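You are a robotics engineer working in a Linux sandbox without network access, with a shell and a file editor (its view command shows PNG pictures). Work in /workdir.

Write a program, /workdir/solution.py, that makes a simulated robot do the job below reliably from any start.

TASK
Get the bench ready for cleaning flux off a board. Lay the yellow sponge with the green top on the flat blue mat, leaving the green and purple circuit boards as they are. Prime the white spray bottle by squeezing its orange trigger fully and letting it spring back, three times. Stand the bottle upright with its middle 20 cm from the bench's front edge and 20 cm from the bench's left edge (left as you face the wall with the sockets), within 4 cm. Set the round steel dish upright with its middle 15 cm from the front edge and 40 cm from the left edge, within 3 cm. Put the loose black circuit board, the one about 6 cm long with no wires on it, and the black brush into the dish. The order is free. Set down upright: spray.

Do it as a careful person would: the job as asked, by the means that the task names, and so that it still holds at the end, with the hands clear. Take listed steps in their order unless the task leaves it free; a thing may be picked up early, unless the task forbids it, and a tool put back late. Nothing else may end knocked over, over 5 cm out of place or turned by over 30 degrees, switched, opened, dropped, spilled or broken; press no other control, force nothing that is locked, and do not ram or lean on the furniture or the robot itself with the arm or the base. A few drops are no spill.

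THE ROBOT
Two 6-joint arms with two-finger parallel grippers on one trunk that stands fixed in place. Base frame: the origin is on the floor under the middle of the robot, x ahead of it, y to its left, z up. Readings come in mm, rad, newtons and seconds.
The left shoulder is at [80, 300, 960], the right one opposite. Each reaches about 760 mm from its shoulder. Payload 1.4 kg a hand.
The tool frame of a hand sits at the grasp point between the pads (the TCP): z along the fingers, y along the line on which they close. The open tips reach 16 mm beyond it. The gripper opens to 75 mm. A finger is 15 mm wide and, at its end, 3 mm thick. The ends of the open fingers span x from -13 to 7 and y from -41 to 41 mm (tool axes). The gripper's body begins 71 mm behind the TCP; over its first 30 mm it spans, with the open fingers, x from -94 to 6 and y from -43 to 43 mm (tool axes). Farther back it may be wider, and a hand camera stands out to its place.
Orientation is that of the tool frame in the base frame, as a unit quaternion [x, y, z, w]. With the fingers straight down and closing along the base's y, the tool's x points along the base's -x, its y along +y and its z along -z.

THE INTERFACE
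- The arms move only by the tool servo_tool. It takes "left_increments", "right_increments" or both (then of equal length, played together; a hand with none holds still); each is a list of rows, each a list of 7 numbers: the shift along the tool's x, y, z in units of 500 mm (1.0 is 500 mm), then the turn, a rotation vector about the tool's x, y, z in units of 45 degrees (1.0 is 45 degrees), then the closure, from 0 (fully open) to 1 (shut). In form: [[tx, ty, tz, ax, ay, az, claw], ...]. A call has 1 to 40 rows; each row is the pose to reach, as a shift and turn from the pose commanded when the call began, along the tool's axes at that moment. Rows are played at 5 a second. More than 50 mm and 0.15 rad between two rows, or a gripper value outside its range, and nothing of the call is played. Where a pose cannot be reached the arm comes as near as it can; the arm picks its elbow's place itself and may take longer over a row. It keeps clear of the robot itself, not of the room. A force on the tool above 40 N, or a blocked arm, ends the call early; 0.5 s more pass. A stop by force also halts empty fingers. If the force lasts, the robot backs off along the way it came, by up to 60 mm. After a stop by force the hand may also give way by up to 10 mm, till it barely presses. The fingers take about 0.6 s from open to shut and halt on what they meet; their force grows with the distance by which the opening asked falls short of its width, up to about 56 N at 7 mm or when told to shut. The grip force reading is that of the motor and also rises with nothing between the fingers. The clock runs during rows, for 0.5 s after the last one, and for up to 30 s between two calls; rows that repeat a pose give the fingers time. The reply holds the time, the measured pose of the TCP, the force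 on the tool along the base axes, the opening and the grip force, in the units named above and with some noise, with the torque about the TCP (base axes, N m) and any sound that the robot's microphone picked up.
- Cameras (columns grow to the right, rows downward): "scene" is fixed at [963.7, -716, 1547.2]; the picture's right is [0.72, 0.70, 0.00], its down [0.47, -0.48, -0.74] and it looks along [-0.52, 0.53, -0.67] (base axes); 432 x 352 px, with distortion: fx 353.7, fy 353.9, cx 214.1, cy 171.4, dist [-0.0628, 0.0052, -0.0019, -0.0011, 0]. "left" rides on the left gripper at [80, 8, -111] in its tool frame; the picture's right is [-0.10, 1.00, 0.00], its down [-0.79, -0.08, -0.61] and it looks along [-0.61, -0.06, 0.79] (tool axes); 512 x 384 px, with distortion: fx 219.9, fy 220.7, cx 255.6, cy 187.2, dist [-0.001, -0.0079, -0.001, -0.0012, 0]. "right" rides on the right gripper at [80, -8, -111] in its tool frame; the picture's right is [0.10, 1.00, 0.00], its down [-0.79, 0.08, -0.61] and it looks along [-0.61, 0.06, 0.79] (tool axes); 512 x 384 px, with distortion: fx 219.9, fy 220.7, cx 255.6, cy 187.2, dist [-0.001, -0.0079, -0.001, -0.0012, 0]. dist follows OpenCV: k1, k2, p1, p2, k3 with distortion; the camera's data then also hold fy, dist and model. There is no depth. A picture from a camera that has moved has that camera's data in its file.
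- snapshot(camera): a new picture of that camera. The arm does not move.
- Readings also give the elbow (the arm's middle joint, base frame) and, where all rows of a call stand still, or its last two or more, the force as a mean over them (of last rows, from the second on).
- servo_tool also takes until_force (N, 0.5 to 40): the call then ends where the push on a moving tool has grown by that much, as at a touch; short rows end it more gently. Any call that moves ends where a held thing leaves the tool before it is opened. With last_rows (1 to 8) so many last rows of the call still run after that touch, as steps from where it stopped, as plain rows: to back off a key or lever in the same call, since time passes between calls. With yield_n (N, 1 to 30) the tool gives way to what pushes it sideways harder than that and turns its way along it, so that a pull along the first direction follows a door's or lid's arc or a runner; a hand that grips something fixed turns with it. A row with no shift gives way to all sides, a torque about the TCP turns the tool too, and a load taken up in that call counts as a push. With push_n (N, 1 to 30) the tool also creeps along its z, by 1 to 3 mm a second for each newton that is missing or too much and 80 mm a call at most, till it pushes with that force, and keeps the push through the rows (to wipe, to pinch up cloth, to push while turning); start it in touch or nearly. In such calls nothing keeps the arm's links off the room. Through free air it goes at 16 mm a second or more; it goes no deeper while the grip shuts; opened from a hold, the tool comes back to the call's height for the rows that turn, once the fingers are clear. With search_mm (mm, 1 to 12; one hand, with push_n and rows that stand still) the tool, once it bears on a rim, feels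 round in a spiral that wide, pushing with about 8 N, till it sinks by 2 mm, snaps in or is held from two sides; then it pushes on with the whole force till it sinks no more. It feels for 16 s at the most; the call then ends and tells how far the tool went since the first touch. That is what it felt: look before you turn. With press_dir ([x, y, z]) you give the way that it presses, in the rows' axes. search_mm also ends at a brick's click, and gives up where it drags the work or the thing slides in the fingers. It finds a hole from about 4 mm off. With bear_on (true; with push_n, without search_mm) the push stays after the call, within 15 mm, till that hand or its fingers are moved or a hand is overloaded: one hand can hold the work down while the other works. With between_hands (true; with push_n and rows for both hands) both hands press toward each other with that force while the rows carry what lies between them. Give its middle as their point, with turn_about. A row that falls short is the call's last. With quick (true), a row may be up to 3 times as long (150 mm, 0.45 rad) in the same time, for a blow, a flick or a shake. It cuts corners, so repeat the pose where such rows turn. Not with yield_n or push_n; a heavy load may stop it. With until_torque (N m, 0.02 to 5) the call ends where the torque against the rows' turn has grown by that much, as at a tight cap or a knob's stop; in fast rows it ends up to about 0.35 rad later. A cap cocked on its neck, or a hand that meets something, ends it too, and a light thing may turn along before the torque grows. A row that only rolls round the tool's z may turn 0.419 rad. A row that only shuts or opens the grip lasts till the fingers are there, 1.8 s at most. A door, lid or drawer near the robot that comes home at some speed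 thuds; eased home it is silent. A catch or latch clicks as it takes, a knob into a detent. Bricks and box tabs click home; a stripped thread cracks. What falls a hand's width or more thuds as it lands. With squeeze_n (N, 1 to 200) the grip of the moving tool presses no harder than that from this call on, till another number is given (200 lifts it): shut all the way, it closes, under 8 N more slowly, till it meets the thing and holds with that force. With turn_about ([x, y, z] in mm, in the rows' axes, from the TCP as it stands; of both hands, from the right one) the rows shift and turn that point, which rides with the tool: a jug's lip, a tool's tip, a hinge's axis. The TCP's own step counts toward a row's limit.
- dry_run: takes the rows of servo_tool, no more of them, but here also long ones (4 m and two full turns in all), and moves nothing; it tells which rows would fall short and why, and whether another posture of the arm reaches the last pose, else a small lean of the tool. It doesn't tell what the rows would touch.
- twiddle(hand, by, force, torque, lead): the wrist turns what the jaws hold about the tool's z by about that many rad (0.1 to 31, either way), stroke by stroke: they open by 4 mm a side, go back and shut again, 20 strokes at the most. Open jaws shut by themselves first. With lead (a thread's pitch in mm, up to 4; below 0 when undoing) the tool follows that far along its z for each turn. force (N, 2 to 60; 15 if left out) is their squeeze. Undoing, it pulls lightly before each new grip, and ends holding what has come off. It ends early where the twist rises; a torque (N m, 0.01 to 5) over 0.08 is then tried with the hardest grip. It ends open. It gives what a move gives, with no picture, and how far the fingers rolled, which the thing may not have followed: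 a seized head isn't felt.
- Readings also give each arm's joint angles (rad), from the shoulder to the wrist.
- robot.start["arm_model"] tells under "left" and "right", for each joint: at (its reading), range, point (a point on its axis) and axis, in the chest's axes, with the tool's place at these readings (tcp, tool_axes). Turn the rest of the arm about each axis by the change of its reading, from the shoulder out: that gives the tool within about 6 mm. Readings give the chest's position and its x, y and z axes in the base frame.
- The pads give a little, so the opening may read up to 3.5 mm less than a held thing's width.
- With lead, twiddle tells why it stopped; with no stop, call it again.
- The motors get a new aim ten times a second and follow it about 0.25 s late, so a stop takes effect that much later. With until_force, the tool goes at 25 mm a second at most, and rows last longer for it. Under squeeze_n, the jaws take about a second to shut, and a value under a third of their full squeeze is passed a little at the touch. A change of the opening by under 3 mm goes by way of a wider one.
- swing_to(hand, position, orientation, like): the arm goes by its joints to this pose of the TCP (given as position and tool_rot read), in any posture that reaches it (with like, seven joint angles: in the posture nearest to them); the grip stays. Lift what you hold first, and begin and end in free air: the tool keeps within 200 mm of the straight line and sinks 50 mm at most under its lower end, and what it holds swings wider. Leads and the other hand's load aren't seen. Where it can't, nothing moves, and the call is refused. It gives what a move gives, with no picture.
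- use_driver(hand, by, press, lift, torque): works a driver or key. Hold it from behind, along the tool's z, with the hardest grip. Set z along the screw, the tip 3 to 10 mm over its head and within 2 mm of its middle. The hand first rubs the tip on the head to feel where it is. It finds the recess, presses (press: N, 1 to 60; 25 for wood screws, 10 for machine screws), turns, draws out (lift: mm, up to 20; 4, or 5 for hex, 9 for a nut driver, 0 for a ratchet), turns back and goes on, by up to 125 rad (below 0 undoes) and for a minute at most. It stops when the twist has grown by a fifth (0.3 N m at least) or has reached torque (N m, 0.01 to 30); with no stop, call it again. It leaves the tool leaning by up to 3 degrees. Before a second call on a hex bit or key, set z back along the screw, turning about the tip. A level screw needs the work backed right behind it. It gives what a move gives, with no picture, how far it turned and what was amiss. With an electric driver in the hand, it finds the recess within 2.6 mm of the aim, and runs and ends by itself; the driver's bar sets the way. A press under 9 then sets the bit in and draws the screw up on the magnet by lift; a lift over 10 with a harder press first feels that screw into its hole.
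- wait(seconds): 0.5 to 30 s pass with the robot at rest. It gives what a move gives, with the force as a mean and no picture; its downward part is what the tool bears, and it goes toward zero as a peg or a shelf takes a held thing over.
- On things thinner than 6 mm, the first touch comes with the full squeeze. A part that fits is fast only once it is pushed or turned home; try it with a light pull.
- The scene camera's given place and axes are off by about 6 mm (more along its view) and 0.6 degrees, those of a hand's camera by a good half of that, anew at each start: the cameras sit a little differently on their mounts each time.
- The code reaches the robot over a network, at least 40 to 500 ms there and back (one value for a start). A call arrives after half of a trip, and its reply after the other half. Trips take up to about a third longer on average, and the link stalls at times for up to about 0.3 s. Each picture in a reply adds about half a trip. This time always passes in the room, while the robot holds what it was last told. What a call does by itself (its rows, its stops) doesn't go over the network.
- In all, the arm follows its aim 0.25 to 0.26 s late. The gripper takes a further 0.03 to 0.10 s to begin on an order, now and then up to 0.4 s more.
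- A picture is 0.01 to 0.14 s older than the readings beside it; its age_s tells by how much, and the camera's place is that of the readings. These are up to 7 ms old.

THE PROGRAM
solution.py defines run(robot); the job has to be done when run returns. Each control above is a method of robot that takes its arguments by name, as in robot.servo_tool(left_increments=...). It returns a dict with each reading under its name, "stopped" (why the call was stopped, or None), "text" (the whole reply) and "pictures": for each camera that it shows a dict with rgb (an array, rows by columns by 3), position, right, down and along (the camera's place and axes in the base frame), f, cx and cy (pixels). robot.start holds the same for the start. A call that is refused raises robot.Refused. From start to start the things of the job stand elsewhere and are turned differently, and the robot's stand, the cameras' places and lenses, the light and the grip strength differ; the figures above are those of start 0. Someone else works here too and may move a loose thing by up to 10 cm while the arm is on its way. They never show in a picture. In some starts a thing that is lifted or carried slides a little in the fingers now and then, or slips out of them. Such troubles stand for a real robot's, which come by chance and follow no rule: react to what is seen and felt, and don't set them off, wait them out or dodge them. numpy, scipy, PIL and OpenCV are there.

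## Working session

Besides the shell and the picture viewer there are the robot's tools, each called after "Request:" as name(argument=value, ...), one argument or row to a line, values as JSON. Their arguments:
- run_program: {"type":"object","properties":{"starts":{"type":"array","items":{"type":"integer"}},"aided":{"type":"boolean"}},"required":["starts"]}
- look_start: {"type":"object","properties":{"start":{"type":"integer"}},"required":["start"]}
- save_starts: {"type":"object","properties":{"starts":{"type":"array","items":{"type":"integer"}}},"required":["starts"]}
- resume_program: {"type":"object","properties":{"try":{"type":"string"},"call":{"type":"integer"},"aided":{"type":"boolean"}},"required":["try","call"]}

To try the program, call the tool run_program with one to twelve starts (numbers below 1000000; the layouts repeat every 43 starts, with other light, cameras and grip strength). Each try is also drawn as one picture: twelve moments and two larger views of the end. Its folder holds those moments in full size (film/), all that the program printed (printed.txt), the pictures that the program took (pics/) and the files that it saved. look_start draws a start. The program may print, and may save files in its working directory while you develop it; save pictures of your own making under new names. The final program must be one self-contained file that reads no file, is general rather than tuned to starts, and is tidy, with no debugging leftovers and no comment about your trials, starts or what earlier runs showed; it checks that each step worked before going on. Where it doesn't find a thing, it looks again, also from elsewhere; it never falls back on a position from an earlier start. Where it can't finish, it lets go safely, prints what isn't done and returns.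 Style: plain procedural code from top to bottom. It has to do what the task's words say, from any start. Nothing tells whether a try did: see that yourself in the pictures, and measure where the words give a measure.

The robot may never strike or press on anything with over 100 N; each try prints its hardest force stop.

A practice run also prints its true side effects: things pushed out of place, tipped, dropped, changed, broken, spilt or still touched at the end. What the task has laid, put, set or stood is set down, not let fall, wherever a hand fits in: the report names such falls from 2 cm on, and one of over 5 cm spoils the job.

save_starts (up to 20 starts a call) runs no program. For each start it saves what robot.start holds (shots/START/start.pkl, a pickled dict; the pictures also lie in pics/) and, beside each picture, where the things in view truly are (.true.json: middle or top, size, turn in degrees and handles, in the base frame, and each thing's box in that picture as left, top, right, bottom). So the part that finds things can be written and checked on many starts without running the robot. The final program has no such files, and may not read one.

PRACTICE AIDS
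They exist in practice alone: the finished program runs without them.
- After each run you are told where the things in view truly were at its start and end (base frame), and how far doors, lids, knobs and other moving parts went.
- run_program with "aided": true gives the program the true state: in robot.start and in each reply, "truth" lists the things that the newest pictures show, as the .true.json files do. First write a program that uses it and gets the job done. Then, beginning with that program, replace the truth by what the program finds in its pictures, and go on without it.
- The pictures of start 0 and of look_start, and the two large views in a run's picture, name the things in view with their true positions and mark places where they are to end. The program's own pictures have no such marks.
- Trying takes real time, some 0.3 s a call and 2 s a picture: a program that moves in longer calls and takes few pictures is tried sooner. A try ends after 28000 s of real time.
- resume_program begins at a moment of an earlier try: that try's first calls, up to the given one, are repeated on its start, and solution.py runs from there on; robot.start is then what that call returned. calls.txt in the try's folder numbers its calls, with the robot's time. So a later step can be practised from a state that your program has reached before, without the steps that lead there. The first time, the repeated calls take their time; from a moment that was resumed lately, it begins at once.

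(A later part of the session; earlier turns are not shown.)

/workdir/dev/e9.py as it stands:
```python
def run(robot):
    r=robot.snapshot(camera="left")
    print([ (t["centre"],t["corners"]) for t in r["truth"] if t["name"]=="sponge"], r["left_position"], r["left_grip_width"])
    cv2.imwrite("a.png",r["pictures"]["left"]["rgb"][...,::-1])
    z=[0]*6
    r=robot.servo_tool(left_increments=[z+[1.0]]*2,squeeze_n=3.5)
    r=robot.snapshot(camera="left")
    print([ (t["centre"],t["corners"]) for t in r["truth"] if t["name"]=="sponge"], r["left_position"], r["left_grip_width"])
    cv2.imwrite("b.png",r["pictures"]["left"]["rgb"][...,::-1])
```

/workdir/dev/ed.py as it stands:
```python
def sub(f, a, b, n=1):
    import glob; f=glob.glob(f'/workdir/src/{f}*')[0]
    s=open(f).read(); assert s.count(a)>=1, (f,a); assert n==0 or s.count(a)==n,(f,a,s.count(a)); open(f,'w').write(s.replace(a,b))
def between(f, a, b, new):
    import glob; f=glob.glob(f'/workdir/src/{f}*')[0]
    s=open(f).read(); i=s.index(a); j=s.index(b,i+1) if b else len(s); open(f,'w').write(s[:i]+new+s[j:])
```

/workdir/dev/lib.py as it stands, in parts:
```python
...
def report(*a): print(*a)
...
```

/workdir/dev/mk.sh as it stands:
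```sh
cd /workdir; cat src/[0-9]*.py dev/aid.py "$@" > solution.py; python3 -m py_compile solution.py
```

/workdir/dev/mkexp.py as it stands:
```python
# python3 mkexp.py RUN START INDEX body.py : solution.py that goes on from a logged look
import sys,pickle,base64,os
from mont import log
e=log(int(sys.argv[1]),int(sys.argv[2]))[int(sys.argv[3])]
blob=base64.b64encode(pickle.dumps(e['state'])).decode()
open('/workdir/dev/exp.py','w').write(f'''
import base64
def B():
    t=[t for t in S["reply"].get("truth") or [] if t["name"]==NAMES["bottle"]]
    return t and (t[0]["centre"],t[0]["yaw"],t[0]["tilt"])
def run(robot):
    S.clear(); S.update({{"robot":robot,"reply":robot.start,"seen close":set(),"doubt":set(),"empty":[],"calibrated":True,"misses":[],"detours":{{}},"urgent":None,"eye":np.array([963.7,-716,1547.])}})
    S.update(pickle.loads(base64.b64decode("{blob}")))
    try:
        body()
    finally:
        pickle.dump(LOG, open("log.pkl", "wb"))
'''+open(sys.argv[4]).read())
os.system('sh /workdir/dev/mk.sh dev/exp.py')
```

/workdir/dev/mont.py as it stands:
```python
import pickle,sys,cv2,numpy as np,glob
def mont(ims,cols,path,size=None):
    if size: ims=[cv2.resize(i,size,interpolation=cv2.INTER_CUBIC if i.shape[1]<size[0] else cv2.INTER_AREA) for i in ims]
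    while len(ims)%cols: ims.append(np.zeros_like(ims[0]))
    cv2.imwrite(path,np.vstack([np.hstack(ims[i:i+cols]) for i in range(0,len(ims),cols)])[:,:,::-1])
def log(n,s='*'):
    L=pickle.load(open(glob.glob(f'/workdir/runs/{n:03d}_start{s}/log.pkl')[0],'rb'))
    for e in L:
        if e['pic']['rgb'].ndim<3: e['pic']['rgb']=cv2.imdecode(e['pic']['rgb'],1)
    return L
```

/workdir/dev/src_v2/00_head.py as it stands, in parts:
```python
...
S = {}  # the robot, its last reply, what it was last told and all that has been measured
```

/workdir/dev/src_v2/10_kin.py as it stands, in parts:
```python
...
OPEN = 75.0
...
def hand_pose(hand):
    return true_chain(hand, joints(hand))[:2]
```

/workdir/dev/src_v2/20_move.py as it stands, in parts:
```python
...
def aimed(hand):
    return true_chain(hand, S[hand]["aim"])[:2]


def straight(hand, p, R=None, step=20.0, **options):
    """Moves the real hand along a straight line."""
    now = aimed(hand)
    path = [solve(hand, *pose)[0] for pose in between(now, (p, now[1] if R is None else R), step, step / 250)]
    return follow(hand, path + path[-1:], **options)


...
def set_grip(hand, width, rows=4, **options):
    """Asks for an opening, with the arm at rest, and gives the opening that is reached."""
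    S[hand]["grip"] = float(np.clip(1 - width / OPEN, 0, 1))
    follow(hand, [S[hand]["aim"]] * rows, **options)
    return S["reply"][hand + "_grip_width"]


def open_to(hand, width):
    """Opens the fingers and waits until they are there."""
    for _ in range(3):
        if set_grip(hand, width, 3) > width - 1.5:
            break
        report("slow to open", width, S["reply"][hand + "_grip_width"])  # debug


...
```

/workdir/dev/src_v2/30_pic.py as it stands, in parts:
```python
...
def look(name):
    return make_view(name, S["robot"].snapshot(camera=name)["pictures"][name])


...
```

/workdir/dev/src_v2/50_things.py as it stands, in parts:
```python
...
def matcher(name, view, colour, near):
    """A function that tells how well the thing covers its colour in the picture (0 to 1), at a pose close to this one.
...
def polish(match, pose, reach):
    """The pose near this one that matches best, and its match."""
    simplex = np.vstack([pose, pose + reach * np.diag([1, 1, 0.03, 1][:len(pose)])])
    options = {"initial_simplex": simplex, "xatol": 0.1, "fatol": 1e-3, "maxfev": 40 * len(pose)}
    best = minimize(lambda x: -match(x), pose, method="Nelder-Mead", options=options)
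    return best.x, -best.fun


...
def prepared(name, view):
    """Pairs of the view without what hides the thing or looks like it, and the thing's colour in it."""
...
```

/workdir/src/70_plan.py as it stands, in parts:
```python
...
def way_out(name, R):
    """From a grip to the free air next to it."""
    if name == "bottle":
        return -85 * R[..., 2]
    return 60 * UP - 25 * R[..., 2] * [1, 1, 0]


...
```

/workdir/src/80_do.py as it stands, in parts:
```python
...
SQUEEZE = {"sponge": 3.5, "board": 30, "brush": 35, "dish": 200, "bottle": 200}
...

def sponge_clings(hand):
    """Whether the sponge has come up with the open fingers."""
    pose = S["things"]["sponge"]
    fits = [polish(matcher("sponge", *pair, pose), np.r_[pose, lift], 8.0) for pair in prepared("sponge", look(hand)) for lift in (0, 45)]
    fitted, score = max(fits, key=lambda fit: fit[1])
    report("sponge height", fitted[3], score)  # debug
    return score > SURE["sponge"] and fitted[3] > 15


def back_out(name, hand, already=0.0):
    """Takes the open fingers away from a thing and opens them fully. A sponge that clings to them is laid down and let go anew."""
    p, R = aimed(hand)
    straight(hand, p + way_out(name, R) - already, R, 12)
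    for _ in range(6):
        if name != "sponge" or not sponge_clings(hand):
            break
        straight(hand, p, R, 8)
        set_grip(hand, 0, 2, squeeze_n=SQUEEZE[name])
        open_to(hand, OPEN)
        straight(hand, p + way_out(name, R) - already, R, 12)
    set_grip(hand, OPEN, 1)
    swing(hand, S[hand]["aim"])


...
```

Request:
resume_program(
  try="040_start5227",
  call=79,
  aided=true,
)

```text
start 5227: the program crashed; ended at 216 s after 1 calls; force stops 0; side effects: none; picture: runs/042_start5227/film.png
truly, at the start (base frame, mm): sponge middle [546.0, 44.0, 816.0]; blue heat-proof board middle [725.0, -20.0, 802.0], turned -90.0 degrees; flux remover spray middle [567.0, 160.0, 912.0], turned -172.0 degrees; flux remover spray trigger middle [598.0, 164.0, 980.0], turned to -0.0 degrees (shut 0.0, open 20.0); bench left corner top [550.0, 70.0, 800.0], turned -90.0 degrees; parts dish middle [481.0, -225.0, 821.0], turned 22.0 degrees; spare controller board middle [625.0, -238.0, 806.0], turned 10.0 degrees; flux brush middle [568.0, -438.0, 805.0], turned -36.0 degrees; iron cord middle [805.0, 252.0, 806.0]; green power board middle [725.0, 20.0, 809.0], turned -84.0 degrees
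truly, at the end (base frame, mm): sponge middle [546.0, 44.0, 816.0]; blue heat-proof board middle [725.0, -20.0, 802.0], turned -90.0 degrees; flux remover spray middle [599.0, 226.0, 912.0], turned 180.0 degrees; flux remover spray trigger middle [630.0, 226.0, 980.0], turned to -0.0 degrees (shut 0.0, open 20.0); bench left corner top [550.0, 70.0, 800.0], turned -90.0 degrees; parts dish middle [481.0, -225.0, 821.0], turned 22.0 degrees; spare controller board middle [625.0, -238.0, 806.0], turned 10.0 degrees; flux brush middle [568.0, -438.0, 805.0], turned -36.0 degrees; green power board middle [725.0, 20.0, 809.0], turned -84.0 degrees; purple pasted board middle [715.0, -85.0, 806.0], turned -98.0 degrees; iron stand middle [850.0, 70.0, 825.0], turned -90.0 degrees; soldering iron middle [850.0, 74.0, 840.0], turned -90.0 degrees; iron cord middle [805.0, 252.0, 806.0]; solder reel middle [850.0, -161.0, 814.0], turned -90.0 degrees; brass wool pot middle [890.0, -70.0, 816.0], turned -90.0 degrees; station heat dial middle [947.0, 195.0, 828.0], turned to -80.0 degrees (shut -80.0, open 80.0)
truly, parts that move: flux remover spray trigger turns from 0 (shut) to 20 (open) degrees: -0 at the start, -0 to -0 on the way, -0 at the end; station heat dial turns from -80 (shut) to 80 (open) degrees: -80 at the start, -80 to -80 on the way, -80 at the end
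Traceback (most recent call last):
  File "solution.py", line 1912, in run
    print([ (t["centre"],t["corners"]) for t in r["truth"] if t["name"]=="sponge"], r["left_position"], r["left_grip_width"])
                                                                                    ~^^^^^^^^^^^^^^^^^
KeyError: 'left_position'
```

```bash
cd /workdir; sed -i 's/, r\["left_position"\], r\["left_grip_width"\])/)/' dev/e9.py; sh dev/mk.sh dev/e9.py
```

```text
(no output)
```

Request:
resume_program(
  try="040_start5227",
  call=79,
  aided=true,
)

```text
start 5227: the program ran to its end; ended at 219 s after 3 calls; force stops 0; side effects: sponge is still touched; picture: runs/043_start5227/film.png
truly, at the start (base frame, mm): sponge middle [546.0, 44.0, 816.0]; blue heat-proof board middle [725.0, -20.0, 802.0], turned -90.0 degrees; flux remover spray middle [567.0, 160.0, 912.0], turned -172.0 degrees; flux remover spray trigger middle [598.0, 164.0, 980.0], turned to -0.0 degrees (shut 0.0, open 20.0); bench left corner top [550.0, 70.0, 800.0], turned -90.0 degrees; parts dish middle [481.0, -225.0, 821.0], turned 22.0 degrees; spare controller board middle [625.0, -238.0, 806.0], turned 10.0 degrees; flux brush middle [568.0, -438.0, 805.0], turned -36.0 degrees; iron cord middle [805.0, 252.0, 806.0]; green power board middle [725.0, 20.0, 809.0], turned -84.0 degrees
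truly, at the end (base frame, mm): sponge middle [548.0, 45.0, 816.0]; blue heat-proof board middle [725.0, -20.0, 802.0], turned -90.0 degrees; flux remover spray middle [599.0, 226.0, 912.0], turned 180.0 degrees; flux remover spray trigger middle [630.0, 226.0, 980.0], turned to -0.0 degrees (shut 0.0, open 20.0); bench left corner top [550.0, 70.0, 800.0], turned -90.0 degrees; parts dish middle [481.0, -225.0, 821.0], turned 22.0 degrees; spare controller board middle [625.0, -238.0, 806.0], turned 10.0 degrees; flux brush middle [568.0, -438.0, 805.0], turned -36.0 degrees; green power board middle [725.0, 20.0, 809.0], turned -84.0 degrees; purple pasted board middle [715.0, -85.0, 806.0], turned -98.0 degrees; iron stand middle [850.0, 70.0, 825.0], turned -90.0 degrees; soldering iron middle [850.0, 74.0, 840.0], turned -90.0 degrees; iron cord middle [805.0, 252.0, 806.0]; solder reel middle [850.0, -161.0, 814.0], turned -90.0 degrees; brass wool pot middle [890.0, -70.0, 816.0], turned -90.0 degrees; station heat dial middle [947.0, 195.0, 828.0], turned to -80.0 degrees (shut -80.0, open 80.0)
truly, parts that move: flux remover spray trigger turns from 0 (shut) to 20 (open) degrees: -0 at the start, -0 to -0 on the way, -0 at the end; station heat dial turns from -80 (shut) to 80 (open) degrees: -80 at the start, -80 to -80 on the way, -80 at the end
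[([546.0, 44.0, 816.0], [[600.0, 39.0, 803.0], [530.0, 95.0, 803.0], [492.0, 49.0, 803.0], [562.0, -8.0, 829.0]])]
[([548.0, 45.0, 816.0], [[602.0, 40.0, 829.0], [533.0, 97.0, 804.0], [494.0, 50.0, 803.0], [563.0, -6.0, 803.0]])]
```

```bash
cd /workdir/runs/043_start5227; python3 -c "
import cv2,numpy as np
ims=[cv2.resize(cv2.imread(f)[60:300,130:390],None,fx=3,fy=3,interpolation=cv2.INTER_CUBIC) for f in ('a.png','b.png')]
cv2.imwrite('/workdir/dev/a.png',np.hstack(ims))"
```

```text
(no output)
```

View /workdir/dev/a.png

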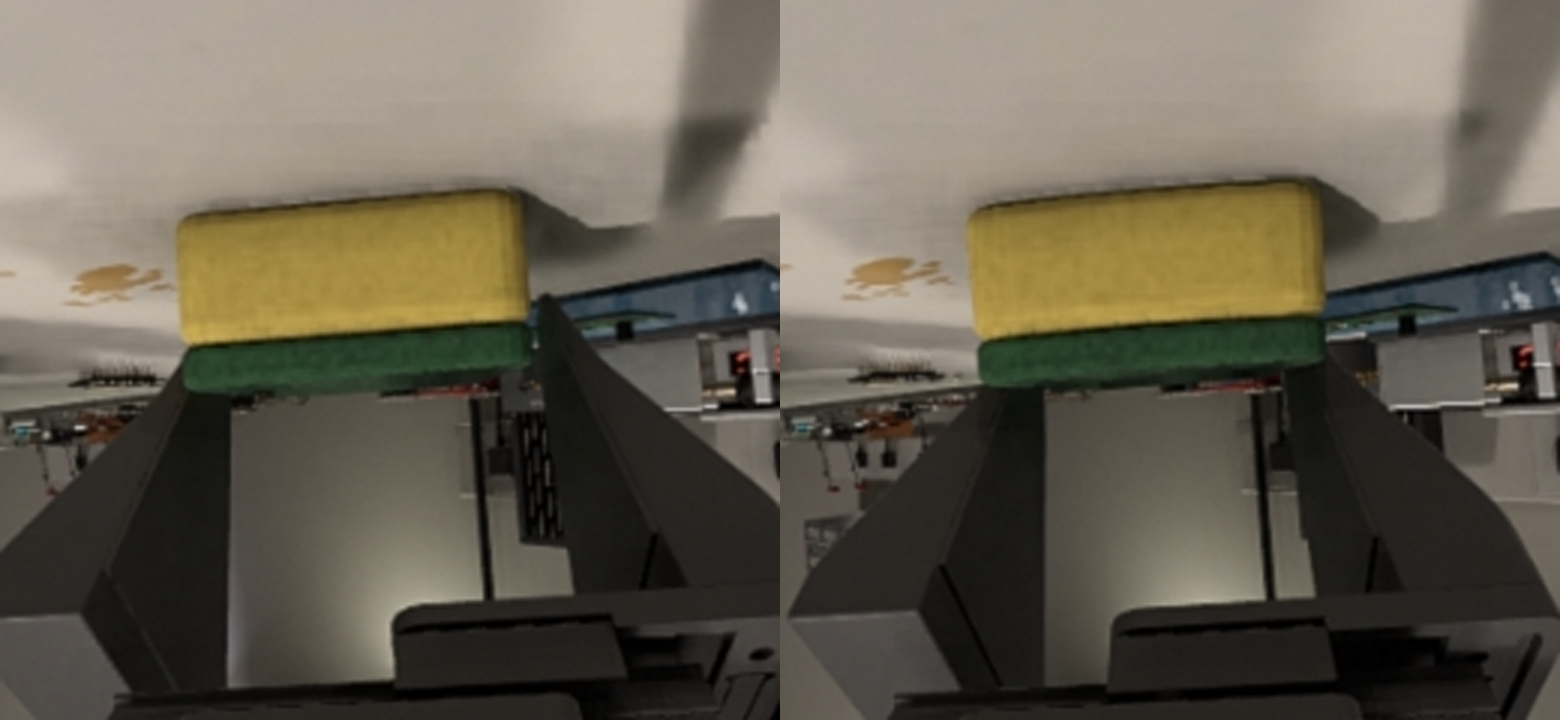

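```bash
cd /workdir/dev; python3 - <<'E'
from ed import *
between('80','def sponge_clings(hand):','    set_grip(hand, OPEN, 1)\n    swing','''def sponge_lies(hand):
    """Whether the hand's camera shows the sponge lying where it was left."""
    pose = S["things"]["sponge"]
    fits = [polish(matcher("sponge", *pair, pose), np.r_[pose, lift], 8.0) for pair in prepared("sponge", look(hand)) for lift in (0, 45)]
    fitted, score = max(fits, key=lambda fit: fit[1])
    report("sponge height", fitted[3], score)  # debug
    return score > 0.9 and abs(fitted[3]) < 12


def back_out(name, hand, already=0.0):
    """Takes the open fingers away from a thing and opens them fully. A sponge that clings to them is laid down and let go anew."""
    p, R = aimed(hand)
    straight(hand, p + way_out(name, R) - already, R, 12)
    for _ in range(6):
        if name != "sponge" or sponge_lies(hand):
            break
        straight(hand, p, R, 8)
        empty = set_grip(hand, 0, 2, squeeze_n=SQUEEZE[name]) < 10
        open_to(hand, OPEN)
        straight(hand, p + way_out(name, R) - already, R, 12)
        if empty:
            break
''')
E
cat > e7.py <<'E'
def SP(tag):
    t=[t for t in S["reply"].get("truth") or [] if t["name"]=="sponge"]
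    p,R=hand_pose("left")
    print(tag,S["reply"]["left_grip_width"],p.round(1),t and t[0]["centre"],t and t[0]["corners"])
def body():
    hand="left"
    S["tag"]="x";S["reply"]=S["robot"].wait(seconds=0.5);SP("start")
    p,R=aimed(hand);p=p-way_out("sponge",R)
    _a=aimed
    first=[1]
    def fake(h):
        if first: first.pop();return p,R
        return _a(h)
    globals()["aimed"]=fake
    _s=set_grip
    def sg(*a,**k):
        SP("before");w=_s(*a,**k);SP("after");return w
    globals()["set_grip"]=sg
    back_out("sponge",hand);SP("end")
    print(open("trace.txt").read())
E
python3 mkexp.py 40 5227 31 e7.py
```

```text
(no output)
```

Request:
resume_program(
  try="040_start5227",
  call=93,
  aided=true,
)

```text
start 5227: the program ran to its end; ended at 246 s after 5 calls; force stops 0; side effects: none; picture: runs/044_start5227/film.png
truly, at the start (base frame, mm): sponge middle [546.0, 44.0, 816.0]; blue heat-proof board middle [725.0, -20.0, 802.0], turned -90.0 degrees; flux remover spray middle [567.0, 160.0, 912.0], turned -172.0 degrees; flux remover spray trigger middle [598.0, 164.0, 980.0], turned to -0.0 degrees (shut 0.0, open 20.0); bench left corner top [550.0, 70.0, 800.0], turned -90.0 degrees; parts dish middle [481.0, -225.0, 821.0], turned 22.0 degrees; spare controller board middle [625.0, -238.0, 806.0], turned 10.0 degrees; flux brush middle [568.0, -438.0, 805.0], turned -36.0 degrees; iron cord middle [805.0, 252.0, 806.0]; green power board middle [725.0, 20.0, 809.0], turned -84.0 degrees
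truly, at the end (base frame, mm): sponge middle [704.0, 95.0, 820.0]; blue heat-proof board middle [725.0, -20.0, 802.0], turned -90.0 degrees; flux remover spray middle [599.0, 226.0, 912.0], turned 180.0 degrees; flux remover spray trigger middle [630.0, 226.0, 980.0], turned to -0.0 degrees (shut 0.0, open 20.0); bench left corner top [550.0, 70.0, 800.0], turned -90.0 degrees; parts dish middle [481.0, -225.0, 821.0], turned 22.0 degrees; spare controller board middle [625.0, -238.0, 806.0], turned 10.0 degrees; flux brush middle [568.0, -438.0, 805.0], turned -36.0 degrees; green power board middle [725.0, 20.0, 809.0], turned -84.0 degrees; soldering iron middle [850.0, 74.0, 840.0], turned -90.0 degrees; iron stand middle [850.0, 70.0, 825.0], turned -90.0 degrees; purple pasted board middle [715.0, -85.0, 806.0], turned -98.0 degrees; iron cord middle [805.0, 252.0, 806.0]; brass wool pot middle [890.0, -70.0, 816.0], turned -90.0 degrees; station heat dial middle [947.0, 195.0, 828.0], turned to -80.0 degrees (shut -80.0, open 80.0); solder reel middle [850.0, -161.0, 814.0], turned -90.0 degrees
truly, parts that move: flux remover spray trigger turns from 0 (shut) to 20 (open) degrees: -0 at the start, -0 to -0 on the way, -0 at the end; station heat dial turns from -80 (shut) to 80 (open) degrees: -80 at the start, -80 to -80 on the way, -80 at the end; station power key slides from 0 (shut) to 2 (open) mm: -0 at the start, -0 to -0 on the way, -0 at the end
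start 74.9 [664.2  91.4 889. ] [704.0, 95.0, 820.0] [[753.0, 70.0, 821.0], [745.0, 130.0, 833.0], [656.0, 119.0, 833.0], [664.0, 59.0, 833.0]]
before 74.9 [664.3  91.3 890.2] [704.0, 95.0, 820.0] [[753.0, 70.0, 821.0], [745.0, 130.0, 833.0], [656.0, 119.0, 833.0], [664.0, 59.0, 833.0]]
after 74.9 [664.2  91.4 889.8] [704.0, 95.0, 820.0] [[753.0, 70.0, 821.0], [745.0, 130.0, 833.0], [656.0, 119.0, 833.0], [664.0, 59.0, 833.0]]
end 74.9 [663.8  91.6 888.6] [704.0, 95.0, 820.0] [[753.0, 70.0, 821.0], [745.0, 130.0, 833.0], [656.0, 119.0, 833.0], [664.0, 59.0, 833.0]]
243 sponge height -0.83 1.00
```

```bash
cd /workdir; ls; ls dev src; wc -l src/*; cat dev/mk.sh dev/final.sh dev/an.sh
```

```text
__pycache__
dev
pics
runs
shots
solution.py
src
start0
dev:
a.png
aid.py
an.sh
b.png
b1.py
base.py
c1.py
cal1.pkl
cal1.py
cal2.py
cal3.py
cal4.py
common.py
d1.py
e1.py
e2.py
e3.py
e4.py
e5.py
e6.py
e7.py
e8.py
e9.py
ed.py
exp.py
exp_block.py
exp_settle.py
f1.py
f2.py
f3.py
f4.py
fake.py
final.sh
force.py
g1.py
geo.py
hist.py
indish.pkl
j1.py
j2.py
j3.py
j4.py
k1.py
k10.pkl
k10.py
k11.py
k12.py
k13.pkl
k13.py
k13.txt
k14.py
k15.pkl
k15.py
k16.pkl
k16.py
k17.py
k18.py
k19.py
k2.py
k20.py
k21.py
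k22.py
k23.py
k24.py
k25.py
k26.py
k3.py
k4.py
k5.py
k6.py
k7.py
k8.py
k9.pkl
k9.py
kin0.py
lib.py
m0.png
m12.png
m18.png
m24.png
m6.png
mk.sh
mkexp.py
mont.py
o1.txt
o2.txt
p1.py
p2.py
plan.py
s1.py
s37.pkl
show.py
solution_v1.py
src_v1
src_v2
st0.txt
stress.py
t.py
t2.py
t3.py
t4.py
t4b.py
tags.py
tops.pkl
tr.sh
v1.py
v2.py
v3.py
v4.py
v5.py
x1.py
x2.py

src:
00_head.py
10_kin.py
20_move.py
30_pic.py
40_bench.py
50_things.py
60_view.py
70_plan.py
80_do.py
90_main.py
   19 src/00_head.py
  123 src/10_kin.py
  251 src/20_move.py
  168 src/30_pic.py
  219 src/40_bench.py
  291 src/50_things.py
  119 src/60_view.py
  299 src/70_plan.py
  248 src/80_do.py
  125 src/90_main.py
 1862 total
cd /workdir; cat src/[0-9]*.py dev/aid.py "$@" > solution.py; python3 -m py_compile solution.py
cd /workdir; cat src/[0-9]*.py | grep -v '# debug$' | python3 -c "import sys;print(sys.stdin.read().rstrip())" > solution.py; python3 -m py_compile solution.py; wc solution.py
# anomalies of a run
for d in /workdir/runs/$(printf %03d $1)_start*; do
echo "== ${d##*start}: $(grep -E ' (move|prime) ' $d/trace.txt | awk '{printf "%s ", ($2=="move")?$3:"prime"}')| strokes $(grep -c ' trigger .*\[20' $d/trace.txt)/$(grep -c ' trigger ' $d/trace.txt)"
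grep -E 'stopped|not seen|blocked|no room|carried False|grip False|confirm|search|slow| mat ' $d/trace.txt | cut -c1-110
python3 - $d <<'P'
import sys,re,numpy as np
for l in open(sys.argv[1]+'/trace.txt'):
    m=re.match(r'\d+ (hover \w+|fit|dish) \[(.*?)\]',l)
    if m and np.hypot(*np.array(m.group(2).split(),float)[:2])>12: print(l.strip()[:100])
P
done
```

```bash
cd /workdir; cat src/00_head* src/10_kin* src/20_move*
```

```text
"""Gets the bench ready for cleaning flux off a board. Lengths are in mm and angles in rad, in the base frame."""
import cv2
import numpy as np
from scipy.ndimage import map_coordinates
from scipy.optimize import least_squares, minimize
from scipy.spatial.transform import Rotation

BENCH = 800.0
MAT_SIZE, MAT_TOP = np.array([260.0, 140.0]), BENCH + 4

# The room that each thing takes, as upright boxes with round corners: place along it, half length, half width, rounding, height.
SHAPES = {"bottle": [(0, 15, 0, 27, 140), (10, 35, 0, 17, 227)], "dish": [(0, 0, 0, 75, 43)], "sponge": [(0, 40, 25, 7, 35)],
          "board": [(0, 26, 14.5, 0, 13)], "brush": [(0, 68, 6, 0, 21)], "green": [(0, 35, 23, 0, 16)], "purple": [(0, 22, 16, 0, 8)]}
MOVABLE = ["bottle", "sponge", "dish", "board", "brush"]
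IN_DISH = {"board": 13.0, "brush": 31.0}  # how high above the bench they come to lie in the dish

S = {}  # the robot, its last reply, what it was last told and all that has been measured


# ---------------------------------------------------------------- the arms

SIDE = {"left": -1.0, "right": 1.0}
Q_LOW = np.array([-2.583, -1.536, 0.035, -1.536, 0.035, -2.059])
Q_HIGH = np.array([3.019, 2.059, 3.054, 1.536, 3.107, 2.059])
UPPER_ARM, FOREARM, FOREARM_BEND = 264.0, np.hypot(245.0, 60.0), np.arctan2(60.0, 245.0)
WRIST = 74.0
TOOL = np.array([44.0, 0.0, 166.3])
DOWN = np.diag([-1.0, 1.0, -1.0])
UP = np.array([0.0, 0.0, 1.0])
OPEN = 75.0
FINGERTIPS = np.array([[6.0, -39.0, 16.0], [6.0, 39.0, 16.0]])
HAND_OUTLINE = [np.array([[6, 37 * s, 16], [6, 41 * s, 16], [8, 60 * s, -55], [8, 63 * s, -74], [-45, 60 * s, -85], [-60, 35 * s, -71]], float)
                for s in (-1, 1)] + [np.array([[8, -60, -68], [8, 60, -68], [-30, 50, -140], [-30, -50, -140]], float)]

# What sets an arm apart from its readings: joint zeros, shift and tilt of its foot, turn and shift of its camera.
ARM_MEAN = np.array([0, 0.022, 0, 0.01, 0, 0, 0, 0, 0, 0, -0.02, 0, 0, 0, 0, 0, 0, 0])
ARM_SPREAD = np.array([0.012, 0.015, 0.015, 0.035, 0.035, 0.04, 8, 6, 4, 0.007, 0.007, 0.007] + [0.005] * 3 + [2.5] * 3)


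def turn(axis, angle):
    """Rotation matrix (or a stack of them) about the base's x, y or z."""
    c, s = np.cos(angle), np.sin(angle)
    i, j = (axis + 1) % 3, (axis + 2) % 3
    R = np.zeros(np.shape(angle) + (3, 3))
    R[..., axis, axis], R[..., i, i], R[..., j, j], R[..., i, j], R[..., j, i] = 1, c, c, -s, s
    return R


def spin(vector):
    return Rotation.from_rotvec(vector).as_matrix()


def heading(angle):
    return turn(2, angle)[..., 0]


def grid(*ranges):
    """All combinations of the given values, as one array for each range."""
    return [values.ravel() for values in np.meshgrid(*ranges, indexing="ij")]


def wrap(angle, period=2 * np.pi):
    return (angle + period / 2) % period - period / 2


def aim(azimuth, tilt, roll=0.0):
    """Tool axes with the fingers leaning from straight down toward the azimuth."""
    return turn(2, azimuth) @ turn(1, -tilt) @ DOWN @ turn(2, roll)


def foot(hand):
    return np.array([60.0, -300.0 * SIDE[hand], 960.0])


def chain(hand, q):
    """TCP, tool axes and points along the arm, for one set of joint angles or for many."""
    q, s = np.asarray(q), SIDE[hand]
    plane = turn(2, s * q[..., 0])
    forearm = q[..., 1] + q[..., 2]
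    elbow = foot(hand) + 20.0 * plane[..., 0] + UPPER_ARM * (plane @ turn(1, q[..., 1]))[..., 2]
    knuckle = elbow + FOREARM * (plane @ turn(1, forearm - FOREARM_BEND))[..., 2]
    link = plane @ turn(1, forearm + q[..., 3] - np.pi)
    wrist = knuckle - WRIST * link[..., 2]
    R = link @ turn(0, -s * (q[..., 4] - np.pi / 2)) @ turn(2, -s * q[..., 5]) @ DOWN
    points = [wrist, wrist + 48 * link[..., 0], (wrist + knuckle) / 2] + [knuckle + (elbow - knuckle) * k / 5 for k in range(6)]
    return wrist + R @ TOOL, R, np.stack(points, -2)


def sag(q):
    """How far the wrist gives under the weight of the hand."""
    bend = np.zeros(np.shape(q))
    bend[..., 3] = -0.01 * np.sin(q[..., 1] + q[..., 2] + q[..., 3] - np.pi)
    return bend


def true_chain(hand, q, arm=None):
    """As chain, with the arm's measured errors put in."""
    arm = S["arm"][hand] if arm is None else arm
    p, R, points = chain(hand, np.asarray(q) + arm[:6] + sag(np.asarray(q)))
    tilt, origin = spin(arm[9:12]), foot(hand)
    return (p - origin) @ tilt.T + origin + arm[6:9], tilt @ R, (points - origin) @ tilt.T + origin + arm[6:9]


def angles(hand, p, R):
    """The inverse of chain, and by how much the arm could still stretch."""
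    s = SIDE[hand]
    w = p - foot(hand) - R @ TOOL
    azimuth = np.arctan2(w[..., 1], w[..., 0])
    M = turn(2, -azimuth) @ R @ DOWN
    pitch = np.arctan2(M[..., 0, 2], M[..., 2, 2])
    r, z = np.hypot(w[..., 0], w[..., 1]) - 20.0 + WRIST * np.sin(pitch), w[..., 2] + WRIST * np.cos(pitch)
    span = np.hypot(r, z)
    bend = np.arccos(np.clip((span ** 2 - UPPER_ARM ** 2 - FOREARM ** 2) / (2 * UPPER_ARM * FOREARM), -1, 1))
    shoulder = np.arctan2(r, z) - np.arctan2(FOREARM * np.sin(bend), UPPER_ARM + FOREARM * np.cos(bend))
    elbow = bend + FOREARM_BEND
    q = [s * azimuth, shoulder, elbow, pitch + np.pi - shoulder - elbow,
         np.pi / 2 + s * np.arcsin(np.clip(M[..., 1, 2], -1, 1)), -s * np.arctan2(M[..., 1, 0], M[..., 1, 1])]
    return np.stack(q, -1), UPPER_ARM + FOREARM - span


def solve(hand, p, R):
    """Joint readings that put the real hand at a pose, and the room that the arm has left there (below 0: none)."""
    arm = S["arm"][hand]
    tilt = spin(arm[9:12])
    q, stretch = angles(hand, foot(hand) + (p - foot(hand) - arm[6:9]) @ tilt, tilt.T @ R)
    q = q - arm[:6] - sag(q)
    return q, np.minimum(stretch, 150 * np.minimum(q - Q_LOW, Q_HIGH - q).min(-1))


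def cramped(q):
    """Whether the arm is folded so far that it comes close to itself."""
    return (q[..., 1] < -0.55) | (q[..., 2] > 2.85)


def joints(hand):
    return np.delete(np.array(S["reply"][hand + "_joint angles"], float), 2)


def hand_pose(hand):
    return true_chain(hand, joints(hand))[:2]


# ---------------------------------------------------------------- moving

# By how much each joint trails its command; how much more for each mm of lever; how far it gives for each mm of the bottle's lever.
FRICTION = np.array([2.5, 1.0, 7.0, 3.8, 4.2, 4.6]) * 1e-3
FRICTION_BY_LEVER = np.array([0, 2.4, 0, 1.9, 3.0, 0]) * 1e-5
GIVE = np.array([0, 6.5, 7.4, 52, 50, 50]) * 1e-5


def hand_balls(width):
    """The hand as balls (x, y, z, radius) in the tool frame."""
    balls = [(x, y, -88, 22) for x in (-12, -44, -76) for y in (-28, 0, 28)]
    balls += [(-44, 0, -125, 36), (82, 0, -115, 19), (45, 0, -125, 12), (10, 0, -135, 12)]
    for s in (-1, 1):
        y = s * width / 2
        balls += [(3, y + 2 * s, 12, 4), (-4, y + 2 * s, 12, 4), (1, y + 3 * s, 2, 5), (-13, y + 3 * s, 2, 5),
                  (-2, y + 3 * s, -11, 8), (-22, y + 3 * s, -12, 8), (-6, y + 7 * s, -30, 12), (-36, y + 7 * s, -29, 12),
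                  (-8, y + 11 * s, -58, 18), (-38, y + 9 * s, -55, 18), (-58, y + 9 * s, -45, 13), (-76, y + 9 * s, -62, 20)]
    return np.array(balls, float)


def outside(points, pose, shape):
    """How far points lie outside a rounded box, seen from above."""
    along, half_length, half_width, rounding = shape[:4]
    local = np.abs((points[..., :2] - pose[:2]) @ turn(2, pose[2])[:2, :2] - [along, 0]) - [half_length, half_width]
    return np.linalg.norm(np.maximum(local, 0), axis=-1) + np.minimum(local.max(-1), 0) - rounding


def in_dish(name):
    things = S["things"]
    return name in IN_DISH and name in things and "dish" in things and np.linalg.norm((things[name] - things["dish"])[:2]) < 58


def contents():
    return [name for name in IN_DISH if in_dish(name)]


def gaps(points, but=None, ground=True):
    """Distance of points from the things, the bench, the tools along its back and the robot's own plate."""
    z = points[..., 2]
    gap = np.maximum(points[..., 0] - 165, z - 915)
    if ground:
        gap = np.minimum(gap, z - BENCH)
    if "bench" in S:
        back = (points[..., :2] - S["bench"][:2]) @ heading(S["bench"][2])[:2]
        gap = np.minimum(gap, np.maximum(435 - back, z - BENCH - 55))
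        if "bottle" not in S["seen"]:  # it may stand anywhere
            gap = np.minimum(gap, np.maximum(30 - back, z - BENCH - 227))
    for name, pose in S["things"].items():
        for shape in SHAPES[name] if name != but and not (but == "dish" and in_dish(name)) else []:
            out, up = outside(points, pose, shape), z - BENCH - shape[4] - (IN_DISH[name] if in_dish(name) else 0)
            if name == "dish" and but in IN_DISH:
                out = np.abs(out + 2) - 2
            gap = np.minimum(gap, np.hypot(np.maximum(out, 0), np.maximum(up, 0)) + np.minimum(np.maximum(out, up), 0))
    return gap


def clearance(hand, q, width=OPEN, at=None):
    """The least distance of arm and hand from everything else; at a thing, its fingers may come down to the bench."""
    p, R, arm = true_chain(hand, q)
    balls = hand_balls(width)
    points = p[..., None, :] + balls[:, :3] @ np.swapaxes(R, -1, -2)
    gap = np.minimum(gaps(points, at, False), points[..., 2] - BENCH + 50.0 * (balls[:, 2] > -40) * (at is not None)) - balls[:, 3]
    return np.minimum(gap.min(-1), gaps(arm).min(-1) - 42)


def route(hand, start, goal, margin):
    """Joint angles to pass through so that the arm keeps clear of things, or None."""
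    ends = clearance(hand, np.array([start, goal]))

    def free(a, b):
        q = np.linspace(a, b, int(np.abs(b - a).max() / 0.03) + 2)
        need = np.minimum(ends[0] - 1 + 100 * np.abs(q - start).max(1), ends[1] - 1 + 100 * np.abs(q - goal).max(1))
        return (clearance(hand, q) >= np.minimum(need, margin)).all()

    if free(start, goal):
        return [start, goal]
    rng = np.random.default_rng(0)
    low, high = np.maximum(Q_LOW + 0.05, [-1.3, -0.55, 0.5, -2, 0, -3]), np.minimum(Q_HIGH - 0.05, [1.3, 3, 2.4, 2, 4, 3])
    trees = [[[start]], [[goal]]]
    for k in range(4000):
        mine, other = trees[k % 2], trees[1 - k % 2]
        branch = mine[rng.integers(len(mine))]
        q = np.clip(branch[-1] + rng.normal(0, rng.choice([0.1, 0.3]), 6), low, high)
        if not free(branch[-1], q):
            continue
        mine.append(branch + [q])
        near = min(other, key=lambda path: np.abs(path[-1] - q).sum())
        if free(q, near[-1]):
            whole = mine[-1] + near[::-1] if k % 2 == 0 else near + mine[-1][::-1]
            way, i = [start], 0
            while i < len(whole) - 1:
                i = next(j for j in range(len(whole) - 1, i, -1) if j == i + 1 or free(whole[i], whole[j]))
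                way.append(whole[i])
            return way
    return None


def levers(hand, q, point):
    """The lever that a weight at this point of the tool frame has on each joint."""
    p, R, _ = chain(hand, q + np.vstack([np.zeros(6), 1e-3 * np.eye(6)]))
    z = (p + R @ point)[:, 2]
    return (z[0] - z[1:]) / 1e-3


def friction(hand, q):
    return FRICTION + FRICTION_BY_LEVER * np.abs(levers(hand, q, np.zeros(3)))


def command(hand, eased=False):
    """The joint angles to ask for so that the soft arm comes to its aim; eased, so that it just stays there."""
    state = S[hand]
    q, lever = state["aim"], levers(hand, state["aim"], state["load at"])
    lead = np.where(eased & (np.abs(lever) > 60), 0.8 * np.sign(lever), state["lead"])
    return q + lead * friction(hand, q) + state["trim"] - state["load"] * GIVE * lever


def follow(hand, path, load=None, pace=49.0, **options):
    """Plays joint angles as rows. The load (in bottles) that the hand bears changes evenly on the way. Tells whether they all ran."""
    state = S[hand]
    loads = np.linspace(state["load"], state["load"] if load is None else load, len(path) + 1)[1:]
    for first in range(0, len(path), 30):
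        p0, R0 = state["told"]
        poses = [state["told"]]
        for q, borne in zip(path[first:first + 30], loads[first:]):
            state["trim"] = state["trim"] * (borne / state["load"] if borne < state["load"] else 1.0)
            state.update(lead=np.clip(state["lead"] + 2 * (q - state["aim"]) / friction(hand, q), -1, 1), aim=q, load=borne)
            poses += between(poses[-1], chain(hand, command(hand))[:2], pace, pace / 331)
        if Rotation.from_matrix(poses[-1][1].T @ chain(hand, state["aim"])[1]).magnitude() > 0.15:
            poses += between(poses[-1], chain(hand, command(hand, True))[:2], 49, 0.148)  # far from its command, it counts as blocked
        rows = [[*(R0.T @ (p - p0) / 500).tolist(), *(Rotation.from_matrix(R0.T @ R).as_rotvec() * 4 / np.pi).tolist(), state["grip"]]
                for p, R in poses[1:41]]
        try:
            S["reply"] = S["robot"].servo_tool(**{hand + "_increments": rows}, **options)
        except S["robot"].Refused:
            go_on_from(hand, joints(hand))
            return False
        state["told"] = poses[len(rows)]
        if S["reply"]["stopped"]:
            report("stopped:", S["reply"]["stopped"])  # debug
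            hanging = state["load"] and "blocked" in S["reply"]["stopped"]
            go_on_from(hand, state["aim"] if hanging else joints(hand))
            state["load"] *= "left the tool" not in S["reply"]["stopped"]
            return False
    return True


def go_on_from(hand, q):
    S[hand].update(aim=q, told=chain(hand, q)[:2], lead=np.zeros(6), trim=np.zeros(6))


def swing(hand, q):
    """Commands a pose close by outright, so that the steps which follow start from a known one."""
    p, R, _ = chain(hand, q)
    try:
        S["reply"] = S["robot"].swing_to(hand=hand, position=p.tolist(), orientation=Rotation.from_matrix(R).as_quat().tolist(),
                                         like=np.insert(q, 2, 0).tolist())
    except S["robot"].Refused:
        q = joints(hand)
    go_on_from(hand, q)


def between(a, b, step, turn_step):
    """Poses on the straight way from a to b, without a."""
    twist = Rotation.from_matrix(a[1].T @ b[1]).as_rotvec()
    count = int(max(np.linalg.norm(b[0] - a[0]) / step, np.linalg.norm(twist) / turn_step)) + 1
    return [(a[0] + (b[0] - a[0]) * k / count, a[1] @ spin(twist * k / count)) for k in range(1, count + 1)]


def aimed(hand):
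    return true_chain(hand, S[hand]["aim"])[:2]


def straight(hand, p, R=None, step=20.0, **options):
    """Moves the real hand along a straight line."""
    now = aimed(hand)
    path = [solve(hand, *pose)[0] for pose in between(now, (p, now[1] if R is None else R), step, step / 250)]
    return follow(hand, path + path[-1:], **options)


def joint_path(hand, way, step):
    path = []
    for a, b in zip(way, way[1:]):
        p, R, _ = chain(hand, np.linspace(a, b, 21))
        turned = Rotation.from_matrix(np.swapaxes(R[:-1], 1, 2) @ R[1:]).magnitude()
        count = int(20 * max(np.linalg.norm(np.diff(p, axis=0), axis=1).max(), 330 * turned.max()) / step) + 1
        path += list(np.linspace(a, b, count + 1)[1:]) + [b]
    return path


def travel(hand, q):
    """Takes the empty hand to these joint angles, round whatever stands in the way."""
    way = route(hand, S[hand]["aim"], q, 45.0) or route(hand, S[hand]["aim"], q, 15.0)
    if way is None:
        return False
    S[hand]["trim"] = np.zeros(6)
    if not follow(hand, joint_path(hand, way, 36.0) + [q]):
        return False
    if np.abs(joints(hand) - q).max() > 0.05:
        swing(hand, q)
    return np.abs(joints(hand) - q).max() < 0.08


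def settle(hand, within=1.5, tries=4):
    """Adds to the command until the soft joints have brought the hand where it is aimed."""
    state = S[hand]
    if state["aim"][2] < 0.72:  # with the elbow nearly straight, fine corrections overshoot
        within, tries = max(within, 4.5), tries + 2
    for _ in range(tries):
        (p, R), (wanted_p, wanted_R) = hand_pose(hand), aimed(hand)
        if np.linalg.norm(p - wanted_p) < within and Rotation.from_matrix(R.T @ wanted_R).magnitude() < within / 80:
            break
        off = state["aim"] - joints(hand)
        off *= (np.abs(off) > 0.0015) & (not S["reply"]["stopped"])  # after a stop the arm sags until it is told again
        state["trim"] = np.clip(state["trim"] + np.where(off * state["lead"] < 0, 0.4, 0.75) * off, -0.07, 0.07)
        state["lead"] = np.where(off != 0, np.sign(off), state["lead"])
        follow(hand, [state["aim"]] * 2, pace=6.0)


def set_grip(hand, width, rows=4, **options):
    """Asks for an opening, with the arm at rest, and gives the opening that is reached."""
    S[hand]["grip"] = float(np.clip(1 - width / OPEN, 0, 1))
    follow(hand, [S[hand]["aim"]] * rows, **options)
    return S["reply"][hand + "_grip_width"]


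def open_to(hand, width):
    """Opens the fingers and waits until they are there."""
    for _ in range(3):
        if set_grip(hand, width, 3) > width - 1.5:
            break
        report("slow to open", width, S["reply"][hand + "_grip_width"])  # debug


def park(hand):
    """Folds the arm away to its own side, clear of the bench and of the scene camera's view."""
    s = SIDE[hand]
    q = angles(hand, np.array([200.0, -s * 420, 1060]), aim(-s * 0.7, 0.35))[0]
    return np.abs(joints(hand) - q).max() < 0.05 or travel(hand, q)


def begin(robot):
    S.clear()
    S.update({"robot": robot, "reply": robot.start, "arm": {hand: ARM_MEAN.copy() for hand in SIDE}, "scene": np.zeros(6),
              "eye": np.array(robot.start["pictures"]["scene"]["position"], float), "mount": {}, "things": {}, "seen": set(),
              "seen close": set(), "doubt": set(), "empty": [], "calibrated": False, "squeezes": 0, "misses": [], "detours": {}, "urgent": None})
    for hand in SIDE:
        S[hand] = {"grip": 0.0, "load": 0.0, "load at": np.zeros(3)}
        go_on_from(hand, joints(hand))
        make_view(hand, robot.start["pictures"][hand])
```

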